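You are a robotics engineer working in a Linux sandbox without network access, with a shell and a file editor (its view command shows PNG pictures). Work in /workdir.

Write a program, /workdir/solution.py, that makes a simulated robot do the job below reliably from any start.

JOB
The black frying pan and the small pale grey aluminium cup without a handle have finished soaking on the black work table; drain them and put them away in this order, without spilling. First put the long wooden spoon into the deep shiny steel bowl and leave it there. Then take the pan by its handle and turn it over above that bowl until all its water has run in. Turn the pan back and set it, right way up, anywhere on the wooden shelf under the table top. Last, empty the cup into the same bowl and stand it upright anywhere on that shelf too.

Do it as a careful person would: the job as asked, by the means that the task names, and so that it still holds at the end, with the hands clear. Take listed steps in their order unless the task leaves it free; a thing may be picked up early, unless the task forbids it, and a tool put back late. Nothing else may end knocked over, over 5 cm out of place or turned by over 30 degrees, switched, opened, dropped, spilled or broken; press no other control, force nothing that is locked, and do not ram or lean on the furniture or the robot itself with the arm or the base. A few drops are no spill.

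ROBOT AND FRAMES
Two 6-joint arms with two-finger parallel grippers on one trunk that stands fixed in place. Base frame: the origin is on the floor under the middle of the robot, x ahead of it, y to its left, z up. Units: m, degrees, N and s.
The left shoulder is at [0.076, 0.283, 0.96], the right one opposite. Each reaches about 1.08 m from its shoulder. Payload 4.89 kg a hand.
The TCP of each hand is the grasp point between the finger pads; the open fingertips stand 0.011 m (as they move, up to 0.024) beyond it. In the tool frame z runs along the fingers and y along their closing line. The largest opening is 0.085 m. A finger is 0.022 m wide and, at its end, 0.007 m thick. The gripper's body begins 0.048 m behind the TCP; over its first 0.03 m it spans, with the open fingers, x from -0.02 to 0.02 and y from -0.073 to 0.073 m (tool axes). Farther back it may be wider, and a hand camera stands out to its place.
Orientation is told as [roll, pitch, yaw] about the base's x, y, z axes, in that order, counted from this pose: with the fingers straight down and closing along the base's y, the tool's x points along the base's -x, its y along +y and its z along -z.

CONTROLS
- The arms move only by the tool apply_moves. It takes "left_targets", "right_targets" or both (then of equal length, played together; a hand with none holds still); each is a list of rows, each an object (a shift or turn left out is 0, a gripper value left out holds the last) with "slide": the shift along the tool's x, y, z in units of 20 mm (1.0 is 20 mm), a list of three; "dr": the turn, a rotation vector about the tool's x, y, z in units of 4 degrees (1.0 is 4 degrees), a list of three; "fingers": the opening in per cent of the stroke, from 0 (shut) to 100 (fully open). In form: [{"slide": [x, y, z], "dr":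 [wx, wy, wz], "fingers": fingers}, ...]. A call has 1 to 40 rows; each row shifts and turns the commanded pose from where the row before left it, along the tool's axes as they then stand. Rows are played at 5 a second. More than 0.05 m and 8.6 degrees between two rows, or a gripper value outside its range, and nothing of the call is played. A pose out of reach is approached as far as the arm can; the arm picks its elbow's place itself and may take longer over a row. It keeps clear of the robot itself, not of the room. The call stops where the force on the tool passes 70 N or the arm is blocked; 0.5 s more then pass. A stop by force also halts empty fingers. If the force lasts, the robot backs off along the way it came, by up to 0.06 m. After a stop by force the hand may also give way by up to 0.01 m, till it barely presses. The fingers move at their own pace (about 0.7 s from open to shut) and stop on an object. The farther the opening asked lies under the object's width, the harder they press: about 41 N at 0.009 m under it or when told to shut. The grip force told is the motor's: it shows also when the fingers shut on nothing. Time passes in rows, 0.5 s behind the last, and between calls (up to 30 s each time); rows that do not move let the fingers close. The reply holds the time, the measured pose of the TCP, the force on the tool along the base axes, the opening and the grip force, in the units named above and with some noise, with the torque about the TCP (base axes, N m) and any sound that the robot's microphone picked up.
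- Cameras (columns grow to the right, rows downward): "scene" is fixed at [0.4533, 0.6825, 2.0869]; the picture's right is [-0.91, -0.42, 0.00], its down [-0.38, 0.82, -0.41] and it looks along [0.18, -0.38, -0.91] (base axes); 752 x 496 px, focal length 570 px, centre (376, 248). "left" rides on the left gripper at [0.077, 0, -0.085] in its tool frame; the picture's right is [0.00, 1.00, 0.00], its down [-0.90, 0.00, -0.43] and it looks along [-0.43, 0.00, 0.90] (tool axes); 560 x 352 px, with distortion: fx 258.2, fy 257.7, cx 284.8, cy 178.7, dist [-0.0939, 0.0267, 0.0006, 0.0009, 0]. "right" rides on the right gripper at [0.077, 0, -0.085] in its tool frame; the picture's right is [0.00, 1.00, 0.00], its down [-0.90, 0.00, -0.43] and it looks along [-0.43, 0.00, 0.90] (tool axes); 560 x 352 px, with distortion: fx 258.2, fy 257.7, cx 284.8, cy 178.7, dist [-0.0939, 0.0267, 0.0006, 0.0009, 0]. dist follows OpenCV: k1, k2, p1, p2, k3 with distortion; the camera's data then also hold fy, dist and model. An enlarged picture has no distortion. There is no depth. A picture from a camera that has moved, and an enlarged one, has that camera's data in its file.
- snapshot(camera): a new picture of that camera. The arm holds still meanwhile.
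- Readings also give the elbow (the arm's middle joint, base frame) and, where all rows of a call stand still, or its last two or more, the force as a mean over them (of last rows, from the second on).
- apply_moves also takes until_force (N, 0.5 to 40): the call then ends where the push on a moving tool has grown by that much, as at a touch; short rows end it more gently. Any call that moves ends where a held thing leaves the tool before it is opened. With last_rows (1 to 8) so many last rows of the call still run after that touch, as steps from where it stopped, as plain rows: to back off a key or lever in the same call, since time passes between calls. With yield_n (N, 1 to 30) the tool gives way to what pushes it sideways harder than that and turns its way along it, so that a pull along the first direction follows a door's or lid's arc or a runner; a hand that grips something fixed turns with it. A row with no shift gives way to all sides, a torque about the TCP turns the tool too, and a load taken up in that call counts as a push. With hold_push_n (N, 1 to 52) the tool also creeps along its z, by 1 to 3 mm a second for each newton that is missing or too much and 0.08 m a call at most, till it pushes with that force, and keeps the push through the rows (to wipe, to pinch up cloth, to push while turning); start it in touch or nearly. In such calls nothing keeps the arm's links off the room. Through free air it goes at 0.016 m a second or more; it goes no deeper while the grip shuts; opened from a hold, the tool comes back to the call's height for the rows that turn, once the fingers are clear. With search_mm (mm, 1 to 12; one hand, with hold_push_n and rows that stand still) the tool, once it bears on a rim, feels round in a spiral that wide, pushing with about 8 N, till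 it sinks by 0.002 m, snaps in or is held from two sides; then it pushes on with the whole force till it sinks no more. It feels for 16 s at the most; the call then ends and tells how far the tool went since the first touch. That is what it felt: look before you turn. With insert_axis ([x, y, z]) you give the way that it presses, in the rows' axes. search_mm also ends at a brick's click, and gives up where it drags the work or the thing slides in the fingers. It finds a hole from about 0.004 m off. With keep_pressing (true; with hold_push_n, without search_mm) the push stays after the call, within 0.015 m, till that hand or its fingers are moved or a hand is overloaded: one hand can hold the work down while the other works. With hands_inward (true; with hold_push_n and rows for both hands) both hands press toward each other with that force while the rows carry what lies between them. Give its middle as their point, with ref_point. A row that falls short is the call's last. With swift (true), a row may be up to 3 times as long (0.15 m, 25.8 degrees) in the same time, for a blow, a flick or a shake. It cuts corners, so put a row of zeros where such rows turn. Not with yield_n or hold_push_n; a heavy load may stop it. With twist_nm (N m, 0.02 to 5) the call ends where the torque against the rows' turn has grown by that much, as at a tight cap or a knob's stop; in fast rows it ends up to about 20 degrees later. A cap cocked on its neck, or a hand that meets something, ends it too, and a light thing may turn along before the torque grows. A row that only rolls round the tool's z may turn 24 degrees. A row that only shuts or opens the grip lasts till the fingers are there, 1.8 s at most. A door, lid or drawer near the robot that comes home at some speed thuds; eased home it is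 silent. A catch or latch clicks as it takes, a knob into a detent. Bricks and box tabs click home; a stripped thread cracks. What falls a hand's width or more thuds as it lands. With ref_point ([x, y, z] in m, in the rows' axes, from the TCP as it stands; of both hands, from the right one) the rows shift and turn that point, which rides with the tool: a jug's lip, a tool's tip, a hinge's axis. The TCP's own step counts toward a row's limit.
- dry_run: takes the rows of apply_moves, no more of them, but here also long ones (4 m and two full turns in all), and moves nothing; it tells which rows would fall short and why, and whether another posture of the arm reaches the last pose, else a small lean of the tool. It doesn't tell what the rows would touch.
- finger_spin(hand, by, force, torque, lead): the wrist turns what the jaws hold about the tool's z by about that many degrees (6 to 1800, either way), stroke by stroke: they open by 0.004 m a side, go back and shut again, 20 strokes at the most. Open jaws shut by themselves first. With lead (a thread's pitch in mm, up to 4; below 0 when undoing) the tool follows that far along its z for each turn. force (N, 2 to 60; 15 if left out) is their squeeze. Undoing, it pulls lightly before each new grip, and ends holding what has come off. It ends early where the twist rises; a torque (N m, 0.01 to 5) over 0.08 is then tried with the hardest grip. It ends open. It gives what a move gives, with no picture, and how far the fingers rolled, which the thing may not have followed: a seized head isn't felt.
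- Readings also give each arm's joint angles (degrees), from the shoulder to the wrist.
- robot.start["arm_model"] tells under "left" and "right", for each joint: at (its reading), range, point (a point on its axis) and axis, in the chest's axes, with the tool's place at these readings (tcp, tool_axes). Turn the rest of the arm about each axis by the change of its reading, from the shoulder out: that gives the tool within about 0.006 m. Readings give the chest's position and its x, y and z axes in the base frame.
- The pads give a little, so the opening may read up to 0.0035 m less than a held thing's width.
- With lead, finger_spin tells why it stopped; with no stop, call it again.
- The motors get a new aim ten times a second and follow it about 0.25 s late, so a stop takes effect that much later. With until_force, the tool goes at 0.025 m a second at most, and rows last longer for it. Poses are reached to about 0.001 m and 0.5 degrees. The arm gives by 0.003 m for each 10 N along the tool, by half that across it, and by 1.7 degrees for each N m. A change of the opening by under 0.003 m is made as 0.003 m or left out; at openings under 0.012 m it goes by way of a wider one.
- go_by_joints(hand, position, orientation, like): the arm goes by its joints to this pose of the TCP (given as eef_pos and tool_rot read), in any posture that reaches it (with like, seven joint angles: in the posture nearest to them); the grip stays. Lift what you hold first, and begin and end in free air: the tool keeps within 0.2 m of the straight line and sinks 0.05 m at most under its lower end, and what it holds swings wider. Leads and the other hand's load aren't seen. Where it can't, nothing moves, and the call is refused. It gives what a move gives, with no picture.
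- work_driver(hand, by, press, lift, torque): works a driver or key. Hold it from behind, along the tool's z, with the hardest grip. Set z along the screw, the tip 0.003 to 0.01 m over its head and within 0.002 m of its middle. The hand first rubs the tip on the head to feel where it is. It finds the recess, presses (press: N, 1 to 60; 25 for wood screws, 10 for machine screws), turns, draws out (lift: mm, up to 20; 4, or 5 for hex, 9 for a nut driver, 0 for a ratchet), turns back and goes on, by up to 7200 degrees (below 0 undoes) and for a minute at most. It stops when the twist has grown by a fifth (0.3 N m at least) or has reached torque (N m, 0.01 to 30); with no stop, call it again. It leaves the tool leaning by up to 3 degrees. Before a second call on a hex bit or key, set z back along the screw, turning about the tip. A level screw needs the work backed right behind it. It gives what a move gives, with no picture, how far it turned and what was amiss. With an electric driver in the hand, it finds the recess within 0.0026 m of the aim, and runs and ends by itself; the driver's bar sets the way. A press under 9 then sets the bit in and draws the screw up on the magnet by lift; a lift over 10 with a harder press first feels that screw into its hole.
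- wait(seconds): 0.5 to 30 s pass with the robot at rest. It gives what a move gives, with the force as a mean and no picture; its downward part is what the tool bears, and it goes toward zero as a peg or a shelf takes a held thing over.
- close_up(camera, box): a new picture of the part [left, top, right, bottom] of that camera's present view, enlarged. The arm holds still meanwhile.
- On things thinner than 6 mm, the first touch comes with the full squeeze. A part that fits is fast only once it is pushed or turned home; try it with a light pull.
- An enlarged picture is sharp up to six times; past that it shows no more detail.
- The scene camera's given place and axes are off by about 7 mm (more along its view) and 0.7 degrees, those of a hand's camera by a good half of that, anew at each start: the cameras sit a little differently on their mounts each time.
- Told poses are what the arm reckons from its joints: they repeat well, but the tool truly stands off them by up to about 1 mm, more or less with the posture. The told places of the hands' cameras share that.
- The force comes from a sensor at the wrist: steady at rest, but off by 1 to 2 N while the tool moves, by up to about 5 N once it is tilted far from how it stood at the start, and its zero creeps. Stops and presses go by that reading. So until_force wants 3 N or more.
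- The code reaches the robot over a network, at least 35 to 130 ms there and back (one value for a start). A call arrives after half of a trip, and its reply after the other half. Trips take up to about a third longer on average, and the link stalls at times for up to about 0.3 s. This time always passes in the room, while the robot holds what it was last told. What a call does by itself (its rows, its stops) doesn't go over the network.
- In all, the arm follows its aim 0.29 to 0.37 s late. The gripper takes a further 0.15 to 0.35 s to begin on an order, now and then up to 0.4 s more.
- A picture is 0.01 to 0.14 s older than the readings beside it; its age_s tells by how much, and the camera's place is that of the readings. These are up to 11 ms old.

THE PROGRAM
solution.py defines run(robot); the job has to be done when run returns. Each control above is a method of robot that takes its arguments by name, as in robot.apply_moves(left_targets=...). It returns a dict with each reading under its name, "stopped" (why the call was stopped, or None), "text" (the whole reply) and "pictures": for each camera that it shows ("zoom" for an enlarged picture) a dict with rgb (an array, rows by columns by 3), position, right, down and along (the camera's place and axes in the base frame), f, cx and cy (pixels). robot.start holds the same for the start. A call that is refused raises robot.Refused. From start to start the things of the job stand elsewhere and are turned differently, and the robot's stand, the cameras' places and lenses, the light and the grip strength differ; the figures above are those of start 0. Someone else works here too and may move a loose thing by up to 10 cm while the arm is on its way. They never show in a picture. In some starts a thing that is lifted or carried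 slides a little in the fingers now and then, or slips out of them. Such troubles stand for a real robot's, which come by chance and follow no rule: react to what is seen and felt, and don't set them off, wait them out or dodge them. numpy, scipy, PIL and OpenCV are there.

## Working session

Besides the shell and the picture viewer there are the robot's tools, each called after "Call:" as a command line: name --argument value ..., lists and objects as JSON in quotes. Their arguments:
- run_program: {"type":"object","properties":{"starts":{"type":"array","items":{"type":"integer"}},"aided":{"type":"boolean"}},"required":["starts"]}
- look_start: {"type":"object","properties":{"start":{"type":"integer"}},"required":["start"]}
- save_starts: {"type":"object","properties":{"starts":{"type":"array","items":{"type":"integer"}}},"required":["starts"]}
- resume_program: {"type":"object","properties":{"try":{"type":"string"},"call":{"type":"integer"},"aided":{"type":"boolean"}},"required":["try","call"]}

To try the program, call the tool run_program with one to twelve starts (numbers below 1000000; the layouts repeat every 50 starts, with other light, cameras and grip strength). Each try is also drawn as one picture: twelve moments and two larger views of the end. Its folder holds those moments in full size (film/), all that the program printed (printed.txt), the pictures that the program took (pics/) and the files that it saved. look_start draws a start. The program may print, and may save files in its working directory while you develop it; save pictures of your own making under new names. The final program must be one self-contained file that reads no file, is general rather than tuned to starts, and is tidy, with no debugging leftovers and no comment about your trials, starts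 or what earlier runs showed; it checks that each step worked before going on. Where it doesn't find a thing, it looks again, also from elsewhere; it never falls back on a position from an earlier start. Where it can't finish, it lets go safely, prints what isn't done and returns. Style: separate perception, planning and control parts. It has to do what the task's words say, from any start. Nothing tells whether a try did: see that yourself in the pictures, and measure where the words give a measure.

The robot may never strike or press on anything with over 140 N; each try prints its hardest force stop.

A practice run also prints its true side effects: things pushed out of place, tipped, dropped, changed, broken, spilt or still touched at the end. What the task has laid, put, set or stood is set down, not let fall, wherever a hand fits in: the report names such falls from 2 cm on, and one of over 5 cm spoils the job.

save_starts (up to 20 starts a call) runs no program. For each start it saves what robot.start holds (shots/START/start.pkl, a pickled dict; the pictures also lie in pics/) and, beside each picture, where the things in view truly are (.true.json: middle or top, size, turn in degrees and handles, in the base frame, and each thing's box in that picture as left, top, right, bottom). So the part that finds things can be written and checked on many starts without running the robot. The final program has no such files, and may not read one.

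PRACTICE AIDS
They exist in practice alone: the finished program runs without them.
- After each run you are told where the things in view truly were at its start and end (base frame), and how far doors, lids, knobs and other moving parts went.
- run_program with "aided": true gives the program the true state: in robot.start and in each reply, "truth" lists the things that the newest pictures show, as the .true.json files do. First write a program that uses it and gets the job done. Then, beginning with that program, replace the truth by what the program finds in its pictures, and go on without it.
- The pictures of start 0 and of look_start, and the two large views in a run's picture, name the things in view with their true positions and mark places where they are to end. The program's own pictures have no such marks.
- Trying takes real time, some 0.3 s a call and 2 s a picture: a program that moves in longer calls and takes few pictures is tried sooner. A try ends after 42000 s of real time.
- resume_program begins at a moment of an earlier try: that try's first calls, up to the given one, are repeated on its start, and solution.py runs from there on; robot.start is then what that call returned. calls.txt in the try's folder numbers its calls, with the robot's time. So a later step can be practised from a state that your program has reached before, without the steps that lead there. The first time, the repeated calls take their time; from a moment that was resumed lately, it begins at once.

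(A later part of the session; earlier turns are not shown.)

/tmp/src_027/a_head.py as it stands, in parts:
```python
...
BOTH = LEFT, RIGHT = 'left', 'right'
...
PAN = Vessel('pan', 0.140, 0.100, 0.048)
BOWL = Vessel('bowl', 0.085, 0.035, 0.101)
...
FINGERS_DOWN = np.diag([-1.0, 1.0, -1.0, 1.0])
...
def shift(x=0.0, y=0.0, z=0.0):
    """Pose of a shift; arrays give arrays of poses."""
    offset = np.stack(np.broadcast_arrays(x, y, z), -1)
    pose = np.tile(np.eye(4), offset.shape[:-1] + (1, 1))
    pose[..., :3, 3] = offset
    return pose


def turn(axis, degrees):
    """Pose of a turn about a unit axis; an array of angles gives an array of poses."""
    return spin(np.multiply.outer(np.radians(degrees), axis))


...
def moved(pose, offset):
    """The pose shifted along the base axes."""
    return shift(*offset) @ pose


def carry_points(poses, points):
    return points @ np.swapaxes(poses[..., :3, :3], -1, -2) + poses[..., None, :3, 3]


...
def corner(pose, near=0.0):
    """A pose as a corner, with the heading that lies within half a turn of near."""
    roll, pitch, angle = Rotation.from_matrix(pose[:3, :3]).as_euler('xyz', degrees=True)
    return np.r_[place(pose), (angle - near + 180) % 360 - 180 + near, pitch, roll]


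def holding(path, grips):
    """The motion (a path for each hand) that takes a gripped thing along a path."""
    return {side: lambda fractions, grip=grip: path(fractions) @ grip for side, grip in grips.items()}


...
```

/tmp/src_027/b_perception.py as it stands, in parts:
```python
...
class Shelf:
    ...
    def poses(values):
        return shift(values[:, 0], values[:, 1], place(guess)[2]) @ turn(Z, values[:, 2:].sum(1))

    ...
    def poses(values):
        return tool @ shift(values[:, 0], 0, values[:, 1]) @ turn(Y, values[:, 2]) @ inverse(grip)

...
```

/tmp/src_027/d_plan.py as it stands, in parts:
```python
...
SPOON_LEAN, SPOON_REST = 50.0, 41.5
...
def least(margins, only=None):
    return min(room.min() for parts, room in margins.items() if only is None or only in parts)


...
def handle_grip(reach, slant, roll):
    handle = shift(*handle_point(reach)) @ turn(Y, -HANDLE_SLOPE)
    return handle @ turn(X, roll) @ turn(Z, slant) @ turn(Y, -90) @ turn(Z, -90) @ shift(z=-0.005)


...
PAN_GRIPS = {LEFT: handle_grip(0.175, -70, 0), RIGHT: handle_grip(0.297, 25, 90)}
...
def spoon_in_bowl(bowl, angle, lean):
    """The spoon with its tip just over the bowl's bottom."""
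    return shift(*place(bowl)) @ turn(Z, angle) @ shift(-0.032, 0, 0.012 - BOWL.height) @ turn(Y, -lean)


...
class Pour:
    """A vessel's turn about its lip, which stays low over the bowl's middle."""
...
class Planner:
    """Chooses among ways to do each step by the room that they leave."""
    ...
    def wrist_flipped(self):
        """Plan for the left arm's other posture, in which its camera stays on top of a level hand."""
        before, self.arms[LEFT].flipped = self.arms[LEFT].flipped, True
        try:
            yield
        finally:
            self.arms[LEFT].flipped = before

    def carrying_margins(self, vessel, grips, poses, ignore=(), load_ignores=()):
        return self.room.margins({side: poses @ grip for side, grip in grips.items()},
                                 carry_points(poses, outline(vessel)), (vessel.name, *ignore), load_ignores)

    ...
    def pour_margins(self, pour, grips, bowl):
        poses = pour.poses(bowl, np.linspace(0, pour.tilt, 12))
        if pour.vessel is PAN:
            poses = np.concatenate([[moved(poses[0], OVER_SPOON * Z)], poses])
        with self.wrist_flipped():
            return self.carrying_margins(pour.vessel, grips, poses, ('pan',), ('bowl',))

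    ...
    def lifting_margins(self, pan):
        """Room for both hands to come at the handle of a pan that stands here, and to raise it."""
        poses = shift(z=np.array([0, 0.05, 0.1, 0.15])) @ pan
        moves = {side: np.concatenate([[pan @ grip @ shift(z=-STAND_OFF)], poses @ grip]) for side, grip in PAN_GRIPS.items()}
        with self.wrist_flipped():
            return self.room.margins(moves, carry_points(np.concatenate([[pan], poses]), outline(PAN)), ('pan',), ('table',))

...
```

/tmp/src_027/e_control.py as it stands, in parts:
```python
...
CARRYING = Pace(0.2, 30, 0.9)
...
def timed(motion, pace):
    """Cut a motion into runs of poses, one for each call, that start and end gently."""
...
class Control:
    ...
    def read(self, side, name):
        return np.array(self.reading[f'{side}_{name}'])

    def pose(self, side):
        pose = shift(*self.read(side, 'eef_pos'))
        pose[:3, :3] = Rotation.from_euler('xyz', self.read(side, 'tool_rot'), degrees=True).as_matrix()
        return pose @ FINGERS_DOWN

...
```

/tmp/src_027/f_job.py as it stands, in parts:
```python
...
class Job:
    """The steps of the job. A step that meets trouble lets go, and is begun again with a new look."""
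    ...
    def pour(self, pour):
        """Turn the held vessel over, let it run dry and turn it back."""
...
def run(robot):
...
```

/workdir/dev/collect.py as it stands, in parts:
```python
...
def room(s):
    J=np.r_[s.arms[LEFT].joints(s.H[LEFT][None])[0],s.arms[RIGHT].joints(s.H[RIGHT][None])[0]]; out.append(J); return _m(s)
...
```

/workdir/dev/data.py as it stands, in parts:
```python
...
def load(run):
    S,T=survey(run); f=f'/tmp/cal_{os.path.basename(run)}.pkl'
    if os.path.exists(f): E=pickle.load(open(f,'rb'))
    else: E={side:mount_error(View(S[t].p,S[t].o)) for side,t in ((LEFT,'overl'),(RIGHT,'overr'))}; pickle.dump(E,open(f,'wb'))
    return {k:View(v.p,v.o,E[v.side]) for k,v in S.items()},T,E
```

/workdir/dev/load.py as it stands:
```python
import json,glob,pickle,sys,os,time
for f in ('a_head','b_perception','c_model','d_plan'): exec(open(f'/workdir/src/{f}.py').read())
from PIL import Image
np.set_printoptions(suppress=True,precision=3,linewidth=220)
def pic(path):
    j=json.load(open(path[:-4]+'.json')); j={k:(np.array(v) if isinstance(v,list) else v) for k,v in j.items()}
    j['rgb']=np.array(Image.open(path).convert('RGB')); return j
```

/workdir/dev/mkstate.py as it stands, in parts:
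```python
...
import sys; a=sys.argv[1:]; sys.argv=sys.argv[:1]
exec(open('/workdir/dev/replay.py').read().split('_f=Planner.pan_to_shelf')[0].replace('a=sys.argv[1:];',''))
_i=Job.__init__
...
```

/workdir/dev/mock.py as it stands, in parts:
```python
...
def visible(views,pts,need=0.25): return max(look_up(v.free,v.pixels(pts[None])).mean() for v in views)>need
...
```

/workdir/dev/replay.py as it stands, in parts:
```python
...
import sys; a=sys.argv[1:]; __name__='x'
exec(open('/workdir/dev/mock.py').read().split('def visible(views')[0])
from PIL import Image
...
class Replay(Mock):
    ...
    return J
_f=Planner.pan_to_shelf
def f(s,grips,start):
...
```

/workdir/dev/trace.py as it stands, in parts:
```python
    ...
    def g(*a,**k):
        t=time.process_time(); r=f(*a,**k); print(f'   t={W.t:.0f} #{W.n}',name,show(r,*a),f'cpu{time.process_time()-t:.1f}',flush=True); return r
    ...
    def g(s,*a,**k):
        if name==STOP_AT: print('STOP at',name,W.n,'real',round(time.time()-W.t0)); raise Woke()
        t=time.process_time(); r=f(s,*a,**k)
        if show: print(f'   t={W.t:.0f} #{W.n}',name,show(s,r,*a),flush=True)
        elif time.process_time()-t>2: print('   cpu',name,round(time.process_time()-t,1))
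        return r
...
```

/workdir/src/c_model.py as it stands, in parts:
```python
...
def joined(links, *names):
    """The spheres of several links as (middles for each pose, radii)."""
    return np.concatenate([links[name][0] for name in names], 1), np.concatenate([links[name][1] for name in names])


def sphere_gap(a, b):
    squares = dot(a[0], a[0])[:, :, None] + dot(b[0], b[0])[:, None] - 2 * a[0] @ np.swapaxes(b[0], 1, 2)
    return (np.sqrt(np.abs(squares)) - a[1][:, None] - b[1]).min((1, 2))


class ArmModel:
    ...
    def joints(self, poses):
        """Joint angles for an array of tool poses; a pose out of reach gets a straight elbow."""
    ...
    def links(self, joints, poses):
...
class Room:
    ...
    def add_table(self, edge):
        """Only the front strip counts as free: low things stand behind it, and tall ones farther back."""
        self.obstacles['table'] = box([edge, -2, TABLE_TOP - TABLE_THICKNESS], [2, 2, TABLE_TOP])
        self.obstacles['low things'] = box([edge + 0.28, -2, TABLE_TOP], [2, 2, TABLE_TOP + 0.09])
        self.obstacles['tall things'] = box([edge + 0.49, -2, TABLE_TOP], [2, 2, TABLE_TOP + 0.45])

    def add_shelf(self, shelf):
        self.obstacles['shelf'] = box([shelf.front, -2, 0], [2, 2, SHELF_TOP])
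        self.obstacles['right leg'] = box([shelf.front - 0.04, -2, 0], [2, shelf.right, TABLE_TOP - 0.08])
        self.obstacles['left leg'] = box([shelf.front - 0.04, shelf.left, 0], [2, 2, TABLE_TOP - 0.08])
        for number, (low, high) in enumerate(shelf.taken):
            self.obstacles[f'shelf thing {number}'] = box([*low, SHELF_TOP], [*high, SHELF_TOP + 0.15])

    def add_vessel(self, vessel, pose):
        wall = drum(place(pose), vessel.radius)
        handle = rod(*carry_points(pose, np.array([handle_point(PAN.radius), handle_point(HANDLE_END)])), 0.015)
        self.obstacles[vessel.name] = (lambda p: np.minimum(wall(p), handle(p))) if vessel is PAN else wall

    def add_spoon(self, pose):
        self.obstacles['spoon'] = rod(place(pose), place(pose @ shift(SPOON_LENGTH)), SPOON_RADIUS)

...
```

```bash
cd /workdir; cat > /tmp/c.py <<'EOF'
exec(open('/workdir/dev/load.py').read())
from multiprocessing import Pool
st=pickle.load(open('/workdir/shots/21/start.pkl','rb'))
H={d:shift(0.45,y,1.3)@FINGERS_DOWN for d,y in zip(BOTH,(0.5,-0.3))}
P=Planner(st,H); P.edge=0.57; P.room.add_table(0.57); P.shelf=Shelf(0.72,0.11,1.08,[((0.84,0.65),(2,1.06))]); P.room.add_shelf(P.shelf)
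def why(M): return (round(least(M)*1000),'/'.join(min(M,key=lambda k:M[k].min())))
def test(a):
    ls,rs,rr=a; G={LEFT:handle_grip(0.175,ls,0),RIGHT:handle_grip(0.297,rs,rr)}; PAN_GRIPS.update(G); out=[]
    for b in ((0.673,0.235),(0.8,0.12)):
        bowl=shift(*b,1.029); P.room.add_vessel(BOWL,bowl); P.room.add_spoon(spoon_in_bowl(bowl,50,SPOON_REST))
        out.append([max((why(P.pour_margins(Pour(PAN,l,*v,128),G,bowl)),v) for v in product((232,248),(270,280,290,300,310))) for l in (46,56)])
    lift=max((why(P.lifting_margins(shift(0.66,y,0.976)@turn(Z,h))),y,h) for y in (0.5,0.56,0.62,0.7) for h in range(-150,-99,10))
    with P.wrist_flipped(): sh=max((why(P.carrying_margins(PAN,G,shift(0.845,y,np.array([0.473,0.52]))@turn(Z,h),(),('shelf',))),y,h) for y in (0.26,0.32,0.38,0.44) for h in range(190,251,10))
    return a,out,lift,sh
opts=[(ls,25,90) for ls in (-56,-63,-70,-77,-84)]+[(-70,rs,rr) for rr in (0,180,30,150,-30,210) for rs in (-60,-40,-20,0,20,40,60)]
with Pool(2) as p:
    for r in p.imap(test,opts): print(r)
EOF
OMP_NUM_THREADS=1 python3 /tmp/c.py | sed "s/'//g; s/left/L/g; s/right/R/g; s/[()]//g; s/,//g"
```

```text
-56 25 90 [[-13 L/itself 248 280 -4 L/itself 248 270] [-12 L/itself 232 280 -4 L/itself 232 280]] 9 L/R 0.7 -120 9 L/R 0.44 230
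-63 25 90 [[-11 L/itself 248 310 2 L/itself 232 300] [-8 L/itself 232 300 5 L/itself 232 270]] 12 L/table 0.7 -120 23 L/table 0.38 210
-70 25 90 [[-3 L/itself 248 310 11 L/itself 232 300] [0 L/itself 232 300 14 L/itself 232 280]] 12 L/table 0.62 -120 21 L/table 0.32 210
-77 25 90 [[5 L/itself 248 310 21 L/itself 232 310] [9 L/itself 232 300 25 L/itself 232 280]] 12 L/table 0.5 -120 16 L/shelf 0.32 220
-84 25 90 [[14 L/itself 248 310 15 L/itself 248 290] [20 L/itself 232 300 26 load/spoon 232 280]] 12 L/joints 0.5 -120 14 L/table 0.32 220
-70 -60 0 [[-46 L/R 248 310 -38 R/joints 248 300] [-41 R/joints 248 310 -34 R/joints 248 290]] -18 L/R 0.7 -100 -36 R/stand 0.26 230
-70 -40 0 [[-3 L/itself 248 310 0 L/itself 248 290] [0 L/itself 232 300 12 L/itself 232 270]] 12 L/table 0.56 -120 -9 load/R leg 0.26 230
-70 -20 0 [[-2 L/itself 248 280 11 L/itself 232 300] [0 L/itself 232 300 14 L/itself 232 280]] 12 L/table 0.62 -120 9 R/joints 0.26 220
-70 0 0 [[-2 L/itself 248 280 11 L/itself 232 300] [0 L/itself 232 300 14 L/itself 232 280]] 12 L/table 0.62 -120 11 load/R leg 0.26 220
-70 20 0 [[-2 L/itself 248 280 9 L/itself 248 300] [0 L/itself 232 290 4 R/joints 232 290]] 6 R/table 0.5 -120 10 R/joints 0.26 220
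-70 40 0 [[-20 R/joints 248 310 0 R/joints 232 300] [-20 R/joints 232 300 12 L/itself 232 270]] 0 L/joints 0.5 -140 6 R/joints 0.26 220
-70 60 0 [[-20 R/joints 248 310 -20 R/joints 248 310] [-20 R/joints 232 300 -20 R/joints 232 290]] 4 R/table 0.7 -150 -3 R/joints 0.26 210
-70 -60 180 [[-20 R/joints 248 310 -20 R/joints 248 310] [-20 R/joints 232 300 -20 R/joints 232 290]] 4 R/table 0.7 -150 -3 R/joints 0.26 200
-70 -40 180 [[-20 R/joints 248 310 0 R/joints 232 300] [-20 R/joints 232 300 12 L/itself 232 270]] 7 L/itself 0.7 -150 6 R/joints 0.26 210
-70 -20 180 [[-4 L/itself 232 270 9 L/itself 248 300] [0 L/itself 232 290 4 R/joints 232 290]] 6 R/table 0.5 -120 10 R/joints 0.26 220
-70 0 180 [[-32 R/joints 248 270 -76 R/joints 248 270] [-64 R/joints 248 270 -94 R/joints 248 270]] 12 L/table 0.62 -120 11 load/R leg 0.26 220
-70 20 180 [[-81 R/joints 248 270 -96 R/joints 248 270] [-92 R/joints 248 270 -99 R/joints 248 270]] 12 L/table 0.62 -120 9 R/joints 0.26 220
-70 40 180 [[-90 R/joints 248 310 -29 R/joints 248 300] [-69 R/joints 248 310 -27 R/joints 248 300]] 12 L/table 0.56 -120 -9 load/R leg 0.26 230
-70 60 180 [[-46 L/R 248 310 -38 R/joints 248 300] [-41 R/joints 248 310 -34 R/joints 248 290]] 6 L/table 0.5 -110 -36 R/stand 0.26 230
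-70 -60 30 [[-2 L/itself 248 280 0 L/itself 248 270] [0 L/itself 232 290 6 L/R 232 270]] 6 L/table 0.62 -110 -56 R/stand 0.38 250
-70 -40 30 [[-2 L/itself 248 280 0 L/itself 248 290] [0 L/itself 232 300 14 L/itself 232 280]] 12 L/table 0.62 -120 -36 R/stand 0.26 230
-70 -20 30 [[-2 L/itself 248 280 11 L/itself 232 300] [0 L/itself 232 300 13 R/itself 232 280]] 12 L/table 0.62 -120 -8 R/joints 0.32 230
-70 0 30 [[-2 L/itself 248 280 11 L/itself 232 300] [0 L/itself 232 300 14 L/itself 232 280]] 12 L/table 0.62 -120 11 load/R leg 0.26 220
-70 20 30 [[-3 L/itself 248 310 11 L/itself 232 300] [0 L/itself 232 300 14 L/itself 232 280]] 12 L/table 0.62 -120 21 L/table 0.32 210
-70 40 30 [[-20 R/joints 248 310 11 L/itself 232 300] [-20 R/joints 232 300 11 R/itself 232 280]] 12 L/table 0.62 -120 21 L/table 0.32 210
-70 60 30 [[-20 R/joints 248 310 -20 R/joints 248 310] [-20 R/joints 232 300 -20 R/joints 232 290]] 12 L/table 0.62 -120 21 L/table 0.32 210
-70 -60 150 [[-20 R/joints 248 310 -20 R/joints 248 310] [-20 R/joints 232 300 -20 R/joints 232 290]] -1 L/itself 0.62 -150 -38 R/stand 0.44 220
-70 -40 150 [[-20 R/joints 248 310 4 R/joints 232 300] [-20 R/joints 232 300 -14 R/joints 232 270]] 7 L/itself 0.7 -150 -29 R/stand 0.26 210
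-70 -20 150 [[-7 R/joints 232 280 -3 R/joints 232 270] [-20 R/joints 232 300 -16 R/joints 232 290]] 3 L/joints 0.5 -130 -4 R/joints 0.26 220
-70 0 150 [[-2 L/itself 248 280 -16 R/joints 248 270] [-4 R/joints 232 270 -34 R/joints 248 270]] 12 L/table 0.62 -120 11 load/R leg 0.26 220
-70 20 150 [[-33 R/joints 248 270 -35 R/joints 248 310] [-41 R/joints 248 270 -35 R/joints 248 300]] 12 L/table 0.62 -120 16 L/shelf 0.32 220
-70 40 150 [[-30 R/joints 248 310 4 R/joints 248 300] [-20 L/joints 248 310 4 R/joints 232 290]] 12 L/table 0.56 -120 16 L/shelf 0.32 220
-70 60 150 [[-19 L/R 248 310 -12 R/joints 248 300] [-20 L/joints 248 310 -20 L/joints 248 290]] 6 L/table 0.62 -110 8 R/itself 0.26 200
-70 -60 -30 [[-19 L/R 248 310 -12 R/joints 248 300] [-20 L/joints 248 310 -20 L/joints 248 290]] 6 L/table 0.62 -110 14 R/itself 0.32 220
-70 -40 -30 [[-3 L/itself 248 310 10 R/itself 232 300] [0 L/itself 232 300 14 L/itself 232 280]] 12 L/table 0.56 -120 18 R/itself 0.32 210
-70 -20 -30 [[-2 L/itself 248 280 11 L/itself 232 300] [0 L/itself 232 300 14 L/itself 232 280]] 12 L/table 0.62 -120 16 L/shelf 0.32 220
-70 0 -30 [[-2 L/itself 248 280 11 L/itself 232 300] [0 L/itself 232 300 14 L/itself 232 280]] 12 L/table 0.62 -120 11 load/R leg 0.26 220
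-70 20 -30 [[-2 L/itself 248 280 -3 R/joints 232 310] [-13 R/joints 232 290 -16 R/joints 232 290]] 3 L/joints 0.5 -130 -4 R/joints 0.26 220
-70 40 -30 [[-20 R/joints 248 310 4 R/joints 232 300] [-20 R/joints 232 300 12 L/itself 232 270]] 0 L/joints 0.5 -140 -29 R/stand 0.26 210
-70 60 -30 [[-20 R/joints 248 310 -20 R/joints 248 310] [-20 R/joints 232 300 -20 R/joints 232 290]] -1 L/itself 0.62 -150 -38 R/stand 0.44 220
-70 -60 210 [[-20 R/joints 248 310 -20 R/joints 248 310] [-20 R/joints 232 300 -20 R/joints 232 290]] 7 L/itself 0.7 -150 20 L/table 0.44 210
-70 -40 210 [[-20 R/joints 248 310 11 L/itself 232 300] [-20 R/joints 232 300 14 L/itself 232 280]] 12 L/table 0.62 -120 21 L/table 0.32 210
-70 -20 210 [[-3 L/itself 248 310 9 L/itself 248 300] [0 L/itself 232 300 14 L/itself 232 280]] 12 L/table 0.62 -120 21 L/table 0.32 210
-70 0 210 [[-92 R/joints 248 270 -136 R/joints 248 270] [-20 L/joints 248 310 -20 L/joints 248 310]] 12 L/table 0.62 -120 11 load/R leg 0.26 220
-70 20 210 [[-127 R/joints 248 270 -149 R/joints 248 270] [-143 R/joints 248 270 -161 R/joints 248 270]] 12 L/table 0.62 -120 -8 R/joints 0.32 230
-70 40 210 [[-141 R/joints 248 270 -152 R/joints 248 270] [-151 R/joints 248 270 -159 R/joints 248 270]] 12 L/table 0.62 -120 -36 R/stand 0.26 230
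-70 60 210 [[-143 R/joints 248 270 -16 R/joints 248 290] [-148 R/joints 248 270 -16 R/joints 232 280]] 6 L/table 0.62 -110 -56 R/stand 0.38 250
```

```bash
cd /workdir; cat > /tmp/r.py <<'EOF'
import sys
src=open('/workdir/dev/replay.py').read().split('_f=Planner.pan_to_shelf')[0].replace(".read().split('def visible(views')[0])",".read().split('def visible(views')[0].replace('/workdir/src','/tmp/src_027'))")
exec(src)
def own(P,moves):
    o={}
    for d in BOTH:
        J=P.arms[d].joints(moves[d]); links=o[d]=P.arms[d].links(J,moves[d]); cuff=carry_points(moves[d],np.array([[0,0,-0.098]])),np.array([0.077])
        v=np.min([sphere_gap(links['hand'],links['fore']),sphere_gap(cuff,links['fore']),sphere_gap(joined(links,'wrist','hand'),joined(links,'base','upper'))-0.025],axis=0)
        print(d[0],f'{v.min()*1000:.0f}@{v.argmin()}/{len(v)}',end=' ')
    v=sphere_gap(*(joined(x,*x) for x in o.values())); print(f'arms {v.min()*1000:.0f}@{v.argmin()}',end=' | ')
_p=Job.pour
def p(s,pour):
    print(pour.lip,pour.first,pour.last,pour.tilt,end=' '); P=pour.poses(s.places[BOWL],np.linspace(0,pour.tilt,40)); own(s.planner,{d:P@g for d,g in s.grips.items()}); _p(s,pour)
Job.pour=p
_t=Job.take
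def t(s,th,pose,grips,*a):
    if len(grips)==2: print('lift',corner(pose).round(2)[[0,1,3]],end=' '); own(s.planner,{d:np.array([pose@g@shift(z=-0.07),pose@g,moved(pose,0.03*Z)@g]) for d,g in grips.items()})
    _t(s,th,pose,grips,*a)
Job.take=t
_f=Planner.pan_to_shelf
def f(s,grips,start):
    r=_f(s,grips,start); runs=timed(holding(r,grips),CARRYING); print('route',[len(x[LEFT]) for x in runs],end=' '); own(s,{d:np.concatenate([x[d] for x in runs]) for d in BOTH}); raise Stop
Planner.pan_to_shelf=f
for r_ in a:
    print('\n'+r_[-2:],end=' '); M=Replay(r_)
    try: run(M)
    except Stop: pass
    except Exception as e: print('ERR',repr(e)[:60])
EOF
export OMP_NUM_THREADS=1; (python3 /tmp/r.py runs/027_start{53,60,63,71,76} > /tmp/o1 &  python3 /tmp/r.py runs/027_start{82,83,85,87} > /tmp/o2; wait); cat /tmp/o1 /tmp/o2
```

```text
53 lift [   0.66    0.53 -122.62] l 20@0/3 r 78@0/3 arms 45@2 | 53 248 300 132 l 6@21/40 r 56@0/40 arms 45@1 | route [23, 23] l 27@10/46 r 48@32/46 arms 45@2 | 
60 lift [   0.65    0.46 -127.58] l 5@0/3 r 78@1/3 arms 45@1 | 53 240 290 132 l 7@22/40 r 56@0/40 arms 45@30 | route [23, 23] l 24@11/46 r 48@33/46 arms 45@18 | 
63 Trouble: the spoon is not where it was
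lift [   0.66    0.52 -122.89] l 16@0/3 r 78@1/3 arms 45@1 | 53 248 300 132 l 7@22/40 r 57@0/40 arms 45@6 | route [23, 23] l 29@11/46 r 47@33/46 arms 45@15 | 
71 lift [   0.65    0.52 -123.13] l 14@0/3 r 78@1/3 arms 45@1 | 46 248 290 120 l -1@39/40 r 21@39/40 arms 30@39 | route [38] l 25@9/38 r 45@26/38 arms 45@1 | 
76 lift [   0.66    0.51 -122.91] l 15@0/3 r 77@1/3 arms 45@1 | 46 248 290 120 l 0@30/40 r 31@39/40 arms 35@39 | route [23, 23] l 27@10/46 r 48@32/46 arms 45@0 | 
82 lift [   0.66    0.72 -113.02] l 48@0/3 r 82@0/3 arms 45@1 | 60 248 280 105 l 19@39/40 r 58@39/40 arms 45@10 | route [36] l 21@17/36 r 50@25/36 arms 45@0 | 
83 lift [   0.66    0.72 -112.93] l 47@0/3 r 82@0/3 arms 45@1 | 53 248 300 132 l 4@39/40 r 59@0/40 arms 45@22 | route [38] l 24@18/38 r 49@26/38 arms 45@0 | 
85 lift [   0.65    0.45 -127.6 ] l 1@0/3 r 77@1/3 arms 45@2 | 46 248 280 120 l 0@30/40 r 4@39/40 arms 20@39 | route [40] l 19@9/40 r 45@29/40 arms 45@10 | 
87 lift [   0.65    0.47 -124.66] l -0@0/3 r 76@1/3 arms 45@1 | Trouble: the right hand has no proper hold
ERR AssertionError(('right', 'runs/027_start87/pics/089_zoom.png
```

```bash
cd /workdir; cat runs/027_start60/printed.txt; sed -n 24,48p runs/027_start60/calls.txt; ls -l --time-style=full-iso runs/027_start60/pics/*.png | awk '{print $7,$9}' | sed 's/\..* .*\// /' | head -32 | tr '\n' ';'; ls runs/027_start60/film; cat runs/028_start60/printed.txt | tail -16 | cut -c1-200
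```

```text
Done: the spoon is in the bowl, and the pan and the cup stand drained on the shelf.
24 46.6 s apply_moves
25 46.7 s snapshot
26 47.0 s snapshot
27 49.9 s apply_moves
28 50.1 s snapshot
29 50.4 s snapshot
30 50.6 s snapshot
31 56.3 s apply_moves
32 61.6 s apply_moves
33 61.7 s snapshot
34 64.8 s apply_moves
35 68.1 s apply_moves
36 70.2 s apply_moves
37 78.9 s apply_moves
38 88.5 s apply_moves
39 90.6 s apply_moves
40 93.5 s apply_moves
41 95.8 s apply_moves
42 96.0 s snapshot
43 96.2 s snapshot
44 96.4 s snapshot
45 99.8 s apply_moves
46 103.2 s go_by_joints
47 108.4 s apply_moves
48 113.1 s apply_moves
00:00:00 000_left.png;00:00:00 000_right.png;00:00:00 000_scene.png;00:00:00 002_left.png;00:00:00 003_right.png;00:00:00 006_right.png;00:00:00 008_left.png;00:00:00 009_right.png;00:00:00 012_left.png;00:00:00 014_left.png;00:00:00 017_left.png;00:00:00 024_right.png;00:00:00 028_right.png;00:00:00 031_left.png;00:00:00 032_right.png;00:00:00 035_left.png;00:00:00 036_right.png;00:00:00 037_right.png;00:00:00 042_left.png;00:00:00 055_left.png;00:00:00 056_right.png;00:00:00 057_right.png;00:00:00 064_zoom.png;00:00:00 073_zoom.png;00:00:00 077_zoom.png;00:00:00 080_zoom.png;00:00:00 100_right.png;00:00:00 103_right.png;00:00:00 104_zoom.png;00:00:00 106_left.png;00:00:00 109_left.png;00:00:00 113_left.png;00_0s.png
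01_24s.png
02_36s.png
03_56s.png
04_79s.png
05_100s.png
06_118s.png
07_148s.png
08_177s.png
09_214s.png
10_243s.png
11_286s.png
  #38 apply t=68.7 real=7/3.4 | l F[-0.4, 0.2, 0.0] T[-0.05, -0.05, 0.01] o55.2 
  #39 apply t=70.7 real=6/2.0 | l F[-0.4, 0.7, 0.0] T[-0.08, -0.15, 0.1] o24.5 
   t=71 #39 take l F[-0.4, 0.7, 0.0] o24.5 g43 | in hand [[3, 0, 0], [3, -1, 0]] tilt0 foot0.928
  #41 apply t=79.7 real=27/9.0 | l F[-1.4, 0.3, -0.7] T[-0.2, 0.29, 0.28] o24.5 
  #42 apply t=89.1 real=28/9.4 | l F[-0.5, 0.9, -0.8] T[0.04, 0.06, 0.22] o24.5 
   t=89 #42 carry l F[-0.5, 0.9, -0.8] o24.5 g43 | in hand [[5, -3, 1], [5, 4, 2]] tilt0 foot0.928
  #44 apply t=91.4 real=8/2.3 | l F[0.2, 0.0, -0.5] T[0.0, 0.03, 0.02] o54.7 
  #45 apply t=94.3 real=10/2.9 | l F[0.0, -0.1, -0.9] T[0.0, 0.01, 0.0] o54.7 
  #46 apply t=96.7 real=8/2.4 | l F[-0.6, 0.2, -1.0] T[-0.05, -0.11, 0.02] o85.2 
   t=97 #47 find_vessel pan ['hand'] d0.38 fit0.42 [0.658 0.456 0.976] [1, 2, 0] h-0.3 p0.0 r0.0 cpu0.1
   t=97 #48 find_vessel bowl ['hand'] d0.61 fit0.40 [0.722 0.113 1.029] [-3, -4, 0] h0.0 p0.0 r0.0 cpu0.1
   t=97 #49 find_vessel cup ['hand'] d0.45 fit0.47 [ 0.682 -0.185  1.008] [-3, -2, 0] h0.0 p0.0 r0.0 cpu0.1
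   t=97 #49 turn_pan done
STOP at lift_pan 49 real 252
ENDED
real 252 sim 97
```

```bash
cd /workdir && ls && wc -l src/*.py dev/*.py && cat build.sh && cat src/a_head.py
```

```text
__pycache__
build.sh
cam.py
dev
devlib.py
mk.sh
mont.py
pics
runs
shots
solution.py
src
start0
tab.py
v
   172 src/a_head.py
   352 src/b_perception.py
   208 src/c_model.py
   345 src/d_plan.py
   167 src/e_control.py
   408 src/f_job.py
    37 dev/base.py
    10 dev/collect.py
    23 dev/data.py
    13 dev/dryfit.py
    25 dev/dryfit2.py
    15 dev/e1.py
    35 dev/e2.py
    27 dev/e3.py
    15 dev/e4.py
    11 dev/e5.py
    19 dev/e6.py
     7 dev/e7.py
    25 dev/e8.py
    14 dev/e9.py
     8 dev/ed.py
    58 dev/kin.py
    51 dev/lib0.py
     7 dev/load.py
    33 dev/mkdry.py
    15 dev/mkstate.py
   172 dev/mock.py
    40 dev/offl.py
    51 dev/plan0.py
    39 dev/replay.py
    21 dev/resume.py
    66 dev/trace.py
    42 dev/two.py
    45 dev/x1.py
    11 dev/x10.py
     9 dev/x11.py
    33 dev/x12.py
    32 dev/x13.py
    18 dev/x14.py
    15 dev/x15.py
    18 dev/x2.py
    37 dev/x3.py
    69 dev/x4.py
    24 dev/x5.py
    61 dev/x6.py
    30 dev/x7.py
     6 dev/x8.py
    37 dev/x9.py
  2976 total
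#!/bin/bash
# build.sh final | build.sh dev 'extra python'
cd /workdir; S="src/a_head.py src/b_perception.py src/c_model.py src/d_plan.py src/e_control.py src/f_job.py"
if [ "$1" = final ]; then cat $S | grep -v '\.fit = ' > solution.py; else cat $S dev/base.py <(echo) dev/trace.py <(echo "$2") > solution.py; fi
python3 -m py_compile solution.py
"""Put the spoon into the bowl, drain the pan and the cup into it and stand both on the shelf.

The pan is too heavy for one pinch: it is slid round on the table till both hands reach its handle.
Parts: geometry, perception, planning, control, and the job that joins them.
Poses are 4 x 4 matrices in the base frame; lengths are in m and angles in degrees.
"""
from contextlib import contextmanager
from dataclasses import dataclass
from itertools import islice, product

import cv2
import numpy as np
from scipy.interpolate import BSpline, PchipInterpolator
from scipy.ndimage import gaussian_filter1d, map_coordinates
from scipy.optimize import least_squares
from scipy.spatial.transform import Rotation

# Measures of the furniture and of the things. A vessel's frame lies in the middle of its rim, z up,
# the pan's x along its handle. The spoon's frame lies at the tip of its head, x along its shaft.
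TABLE_TOP, TABLE_THICKNESS = 0.928, 0.04
SHELF_TOP, SHELF_THICKNESS = 0.425, 0.03
SPOON_LENGTH, SPOON_RADIUS = 0.299, 0.006
HANDLE_END, HANDLE_SLOPE = 0.316, 12.0
BOTH = LEFT, RIGHT = 'left', 'right'
SCENE = 'scene'
STROKE = 0.085


@dataclass(frozen=True)
class Vessel:
    name: str
    radius: float
    foot_radius: float
    height: float


PAN = Vessel('pan', 0.140, 0.100, 0.048)
BOWL = Vessel('bowl', 0.085, 0.035, 0.101)
CUP = Vessel('cup', 0.042, 0.020, 0.080)


class Trouble(Exception):
    """A step that can't be done."""


# ================================================================================================
# Geometry
# ================================================================================================
X, Y, Z = np.eye(3)
FINGERS_DOWN = np.diag([-1.0, 1.0, -1.0, 1.0])
inverse = np.linalg.inv


def shift(x=0.0, y=0.0, z=0.0):
    """Pose of a shift; arrays give arrays of poses."""
    offset = np.stack(np.broadcast_arrays(x, y, z), -1)
    pose = np.tile(np.eye(4), offset.shape[:-1] + (1, 1))
    pose[..., :3, 3] = offset
    return pose


def turn(axis, degrees):
    """Pose of a turn about a unit axis; an array of angles gives an array of poses."""
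    return spin(np.multiply.outer(np.radians(degrees), axis))


def spin(rotation_vector):
    pose = np.tile(np.eye(4), np.shape(rotation_vector)[:-1] + (1, 1))
    pose[..., :3, :3] = Rotation.from_rotvec(rotation_vector).as_matrix()
    return pose


CAMERA = shift(0.077, 0, -0.085) @ turn(Y, -25.5) @ turn(Z, 90)


def place(pose):
    return pose[..., :3, 3]


def heading(pose):
    return np.degrees(np.arctan2(pose[..., 1, 0], pose[..., 0, 0]))


def moved(pose, offset):
    """The pose shifted along the base axes."""
    return shift(*offset) @ pose


def carry_points(poses, points):
    return points @ np.swapaxes(poses[..., :3, :3], -1, -2) + poses[..., None, :3, 3]


def unit(vectors):
    return vectors / np.linalg.norm(vectors, axis=-1, keepdims=True)


def ring(radius, z=0.0, count=24):
    angle = np.linspace(0, 2 * np.pi, count, endpoint=False)
    return np.c_[radius * np.cos(angle), radius * np.sin(angle), np.full(count, z)]


def handle_point(reach):
    """Point on the handle's axis at this distance from the pan's middle, in the pan's frame."""
    return np.array([reach, 0, 0.003 + (reach - 0.185) * np.tan(np.radians(HANDLE_SLOPE))])


def steps(poses):
    """Shifts and rotation vectors (degrees) from each pose to the next, in the axes of the former."""
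    change = inverse(poses[:-1]) @ poses[1:]
    return place(change), np.degrees(Rotation.from_matrix(change[:, :3, :3]).as_rotvec())


def difference(a, b):
    """Distance and angle between two poses."""
    return tuple(np.linalg.norm(part) for part in steps(np.array([a, b])))


def displacement(vessel, a, b):
    """How far a vessel lies from one pose to the other, at its middle or at its handle."""
    points = np.array([(0, 0, 0), handle_point(0.2) * (vessel is PAN)])
    return np.linalg.norm(carry_points(a, points) - carry_points(b, points), axis=1).max()


def standing(vessel, pose):
    """The vessel upright on the table or the shelf, whichever lies under this pose."""
    x, y, z = place(pose)
    return shift(x, y, vessel.height + (TABLE_TOP if z > TABLE_TOP else SHELF_TOP)) @ turn(Z, heading(pose))


def straight(start, end):
    """Path from one pose to another. A path maps fractions from 0 to 1 to poses."""
    turn_by = Rotation.from_matrix(end[:3, :3] @ start[:3, :3].T).as_rotvec()

    def path(fractions):
        poses = spin(np.outer(fractions, turn_by)) @ start
        poses[:, :3, 3] = place(start) + np.outer(fractions, place(end) - place(start))
        return poses
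    return path


def curve(corners):
    """Function of fractions that runs from the first row to the last and rounds the rows between."""
    degree = min(2, len(corners) - 1)
    knots = np.r_[[0.0] * degree, np.linspace(0, 1, len(corners) - degree + 1), [1.0] * degree]
    return BSpline(knots, np.array(corners, float), degree)


def rounded(corners):
    """Path along corners of (x, y, z, heading, pitch, roll)."""
    line = curve(corners)

    def path(fractions):
        x, y, z, angle, pitch, roll = line(fractions).T
        return shift(x, y, z) @ turn(Z, angle) @ turn(Y, pitch) @ turn(X, roll)
    return path


def corner(pose, near=0.0):
    """A pose as a corner, with the heading that lies within half a turn of near."""
    roll, pitch, angle = Rotation.from_matrix(pose[:3, :3]).as_euler('xyz', degrees=True)
    return np.r_[place(pose), (angle - near + 180) % 360 - 180 + near, pitch, roll]


def holding(path, grips):
    """The motion (a path for each hand) that takes a gripped thing along a path."""
    return {side: lambda fractions, grip=grip: path(fractions) @ grip for side, grip in grips.items()}


def sampled(path, count=12):
    return path(np.linspace(0, 1, count))
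```

```bash
cd /workdir && cat src/c_model.py
```

```text
# ================================================================================================
# Planning: the arm and the room
# ================================================================================================
def dot(a, b):
    return (a * b).sum(-1)


def beads(start, end, radius, count):
    """Spheres (middle, radius) that fill a link."""
    return [(start + (end - start) * k, radius) for k in np.linspace(0, 1, count)]


def joined(links, *names):
    """The spheres of several links as (middles for each pose, radii)."""
    return np.concatenate([links[name][0] for name in names], 1), np.concatenate([links[name][1] for name in names])


def sphere_gap(a, b):
    squares = dot(a[0], a[0])[:, :, None] + dot(b[0], b[0])[:, None] - 2 * a[0] @ np.swapaxes(b[0], 1, 2)
    return (np.sqrt(np.abs(squares)) - a[1][:, None] - b[1]).min((1, 2))


class ArmModel:
    """Closed-form kinematics of an arm (elbow up) and its links as spheres. The right arm mirrors the left."""
    JOINTS = [0, 1, 3, 4, 5, 6]
    GRIPPER = np.array([(0, y * side, z, radius) for side in (1, -1) for y, z, radius
                        in ((0.02, 0, 0.018), (0.028, -0.028, 0.018), (0.044, -0.058, 0.021), (0.042, -0.085, 0.02))]
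                       + [(0.08, 0, -0.097, 0.027), (-0.042, 0, -0.102, 0.022)]
                       + [(0, 0, z, 0.04) for z in np.linspace(-0.105, -0.3, 6)])

    def __init__(self, start, side):
        model = start['arm_model'][LEFT]
        self.flipped = False
        self.mirror = np.diag([1.0, 1.0 if side == LEFT else -1.0, 1.0, 1.0])
        points = np.array(model['point'])[self.JOINTS]
        axes = np.array(model['axis'])[self.JOINTS]
        self.limits = np.array(model['range'])[self.JOINTS]
        self.base = points[0] + start['chest position']
        flat = points - np.outer((points - points[0]) @ axes[1], axes[1])
        self.upper, self.fore = np.linalg.norm(np.diff(flat[1:4], axis=0), axis=1)
        self.aside = (points[0] - points[4]) @ axes[1]
        self.wrist = (points[5] - points[4]) @ axes[4]
        self.hand = np.linalg.norm(points[4] + self.wrist * axes[4] - model['tcp'])

    def frames(self, joints):
        """The arm plane's normal, the elbow, the forearm's end in the wrist's plane, and the wrist's axis."""
        pan, lift, bend, pitch = np.radians(joints[:, :4]).T
        ahead = np.c_[np.cos(pan), -np.sin(pan), 0 * pan]

        def leaning(angle):
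            return ahead * np.sin(angle)[:, None] + Z * np.cos(angle)[:, None]
        normal = np.cross(Z, ahead)
        elbow = self.base + self.upper * leaning(lift)
        joint = elbow + self.fore * leaning(lift + bend) - self.aside * normal
        return normal, elbow, joint, leaning(lift + bend - pitch + np.pi / 2)

    def tool_poses(self, joints):
        normal, _, joint, axis = self.frames(joints)
        swing, roll = np.radians(joints[:, 4:5]), np.radians(joints[:, 5:6])
        along = -normal * np.cos(swing) - np.cross(axis, normal) * np.sin(swing)
        across = -axis * np.cos(roll) + np.cross(along, axis) * np.sin(roll)
        poses = shift(*(joint + self.wrist * axis + self.hand * along).T)
        poses[:, :3, :3] = np.stack([across, np.cross(along, across), along], -1)
        return self.mirror @ poses @ self.mirror

    def joints(self, poses):
        """Joint angles for an array of tool poses; a pose out of reach gets a straight elbow."""
        poses = self.mirror @ poses @ self.mirror
        along, across = poses[:, :3, 2], poses[:, :3, 0]
        reach = place(poses) - self.hand * along - self.base
        azimuth = np.arctan2(reach[:, 1], reach[:, 0])
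        azimuth += np.arcsin(np.minimum(self.aside / np.hypot(reach[:, 0], reach[:, 1]), 1))
        ahead = np.c_[np.cos(azimuth), np.sin(azimuth), 0 * azimuth]
        normal = np.cross(Z, ahead)
        swing = np.arccos(np.clip(-dot(along, normal), -0.999999, 0.999999)) * (-1 if self.flipped else 1)
        axis = np.cross(along, normal) / np.sin(swing)[:, None]
        out, up = dot(reach - self.wrist * axis, ahead), reach[:, 2] - self.wrist * axis[:, 2]
        cosine = (out ** 2 + up ** 2 - self.upper ** 2 - self.fore ** 2) / (2 * self.upper * self.fore)
        bend = np.arccos(np.clip(cosine, -1, 1))
        lift = np.arctan2(out, up) - np.arctan2(self.fore * np.sin(bend), self.upper + self.fore * np.cos(bend))
        pitch = lift + bend + np.pi / 2 - np.arctan2(dot(axis, ahead), axis[:, 2])
        roll = np.arctan2(dot(np.cross(axis, across), along), -dot(axis, across))
        joints = np.degrees(np.c_[-azimuth, lift, bend, pitch, swing, roll])
        middle = self.limits.mean(1)
        joints[0] = (joints[0] - middle + 180) % 360 - 180 + middle
        return np.degrees(np.unwrap(np.radians(joints), axis=0))

    def links(self, joints, poses):
        normal, elbow, joint, axis = (vectors @ self.mirror[:3, :3] for vectors in self.frames(joints))
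        fore_end, centre = joint + self.aside * normal, joint + self.wrist * axis
        base = np.broadcast_to(self.base @ self.mirror[:3, :3], elbow.shape)
        links = {
            'base': beads(base, base - 0.14 * Z, 0.07, 3),
            'upper': beads(base - 0.138 * normal, elbow - 0.138 * normal, 0.055, 7)
            + beads(elbow - 0.16 * normal, elbow + 0.01 * normal, 0.06, 4),
            'fore': beads(elbow, fore_end, 0.042, 9),
            'wrist': beads(fore_end + 0.02 * normal, joint, 0.042, 4) + beads(joint - 0.02 * axis, centre, 0.042, 3),
        }
        links = {name: (np.stack([s[0] for s in spheres], 1), np.array([s[1] for s in spheres]))
                 for name, spheres in links.items()}
        return {**links, 'hand': (carry_points(poses, self.GRIPPER[:, :3]), self.GRIPPER[:, 3])}

    @staticmethod
    def own_room(links, poses):
        """How much nearer the arm may come to itself before the robot keeps it clear."""
        cuff = carry_points(poses, np.array([[0, 0, -0.098]])), np.array([0.077])
        return np.min([sphere_gap(links['hand'], links['fore']), sphere_gap(cuff, links['fore']),
                       sphere_gap(joined(links, 'wrist', 'hand'), joined(links, 'base', 'upper')) - 0.025], axis=0)


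def box(low, high):
    """Obstacles are functions that give the distance of points from them."""
    def distance(points):
        out = np.maximum(np.array(low) - points, points - np.array(high))
        return np.linalg.norm(np.maximum(out, 0), axis=-1) + np.minimum(out.max(-1), 0)
    return distance


def drum(rim, radius):
    """An upright cylinder that ends at the given middle of its rim."""
    def distance(points):
        out = np.stack([np.linalg.norm(points[..., :2] - rim[:2], axis=-1) - radius,
                        np.maximum(points[..., 2] - rim[2], rim[2] - 0.1 - points[..., 2])], -1)
        return np.linalg.norm(np.maximum(out, 0), axis=-1) + np.minimum(out.max(-1), 0)
    return distance


def rod(start, end, radius):
    def distance(points):
        part = np.clip((points - start) @ (end - start) / np.sum((end - start) ** 2), 0, 1)
        return np.linalg.norm(points - start - part[..., None] * (end - start), axis=-1) - radius
    return distance


def body(vessel):
    """Points on the outside of a vessel, in its frame."""
    middle = (vessel.radius + vessel.foot_radius) / 2
    return np.vstack([ring(vessel.radius), ring(middle + 0.005, -vessel.height / 2),
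                      ring(vessel.foot_radius, -vessel.height), ring(vessel.foot_radius / 2, -vessel.height, 8)])


def outline(vessel):
    handle = [handle_point(reach) for reach in np.linspace(0.17, HANDLE_END, 5) if vessel is PAN]
    return np.vstack([body(vessel), *handle])


class Room:
    """What is known to stand about, and how much room a motion of the arms leaves."""
    METRES_PER_DEGREE = 0.002

    def __init__(self, arms, hands):
        self.arms, self.hands = arms, hands
        self.obstacles = {'stand': box([-0.15, -0.53, 0.0], [0.16, 0.53, 0.81])}

    def add_table(self, edge):
        """Only the front strip counts as free: low things stand behind it, and tall ones farther back."""
        self.obstacles['table'] = box([edge, -2, TABLE_TOP - TABLE_THICKNESS], [2, 2, TABLE_TOP])
        self.obstacles['low things'] = box([edge + 0.28, -2, TABLE_TOP], [2, 2, TABLE_TOP + 0.09])
        self.obstacles['tall things'] = box([edge + 0.49, -2, TABLE_TOP], [2, 2, TABLE_TOP + 0.45])

    def add_shelf(self, shelf):
        self.obstacles['shelf'] = box([shelf.front, -2, 0], [2, 2, SHELF_TOP])
        self.obstacles['right leg'] = box([shelf.front - 0.04, -2, 0], [2, shelf.right, TABLE_TOP - 0.08])
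        self.obstacles['left leg'] = box([shelf.front - 0.04, shelf.left, 0], [2, 2, TABLE_TOP - 0.08])
        for number, (low, high) in enumerate(shelf.taken):
            self.obstacles[f'shelf thing {number}'] = box([*low, SHELF_TOP], [*high, SHELF_TOP + 0.15])

    def add_vessel(self, vessel, pose):
        wall = drum(place(pose), vessel.radius)
        handle = rod(*carry_points(pose, np.array([handle_point(PAN.radius), handle_point(HANDLE_END)])), 0.015)
        self.obstacles[vessel.name] = (lambda p: np.minimum(wall(p), handle(p))) if vessel is PAN else wall

    def add_spoon(self, pose):
        self.obstacles['spoon'] = rod(place(pose), place(pose @ shift(SPOON_LENGTH)), SPOON_RADIUS)

    def distance(self, points, ignore=()):
        return min(distance(points).min() for name, distance in self.obstacles.items() if name not in ignore)

    def margins(self, moves, load=None, ignore=(), load_ignores=()):
        """Room left by joints, links and load at each step. Moves are tool poses by side; other arms stand still."""
        obstacles = {name: distance for name, distance in self.obstacles.items() if name not in ignore}
        result, links = {}, {}
        for side, arm in self.arms.items():
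            poses = moves.get(side, self.hands[side][None])
            joints = arm.joints(poses)
            links[side] = own = arm.links(joints, poses)
            if side not in moves:
                continue
            to_limit = np.minimum(joints - arm.limits[:, 0], arm.limits[:, 1] - joints).min(1)
            to_singular = np.minimum(90 - np.abs(np.abs(joints[:, 4]) - 90), joints[:, 2]) - 10
            result[side, 'joints'] = np.minimum(to_limit, to_singular) * self.METRES_PER_DEGREE
            result[side, 'itself'] = arm.own_room(own, poses)
            points, radii = joined(own, 'upper', 'fore', 'wrist', 'hand')
            for name, distance in obstacles.items():
                result[side, name] = (distance(points) - radii).min(1)
        result[LEFT, RIGHT] = sphere_gap(*(joined(own, *own) for own in links.values())) - 0.008
        if load is not None:
            for name in obstacles.keys() - set(load_ignores):
                result['load', name] = obstacles[name](load).min(1)
            for side, own in links.items():
                parts = joined(own, 'base', 'upper', 'fore', *(() if side in moves else ('wrist', 'hand')))
                result['load', side] = sphere_gap((load[:, ::2], np.zeros(load[:, ::2].shape[1])), parts)
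        return result

    def margin(self, moves, load=None, ignore=(), load_ignores=()):
        return least(self.margins(moves, load, ignore, load_ignores))
```

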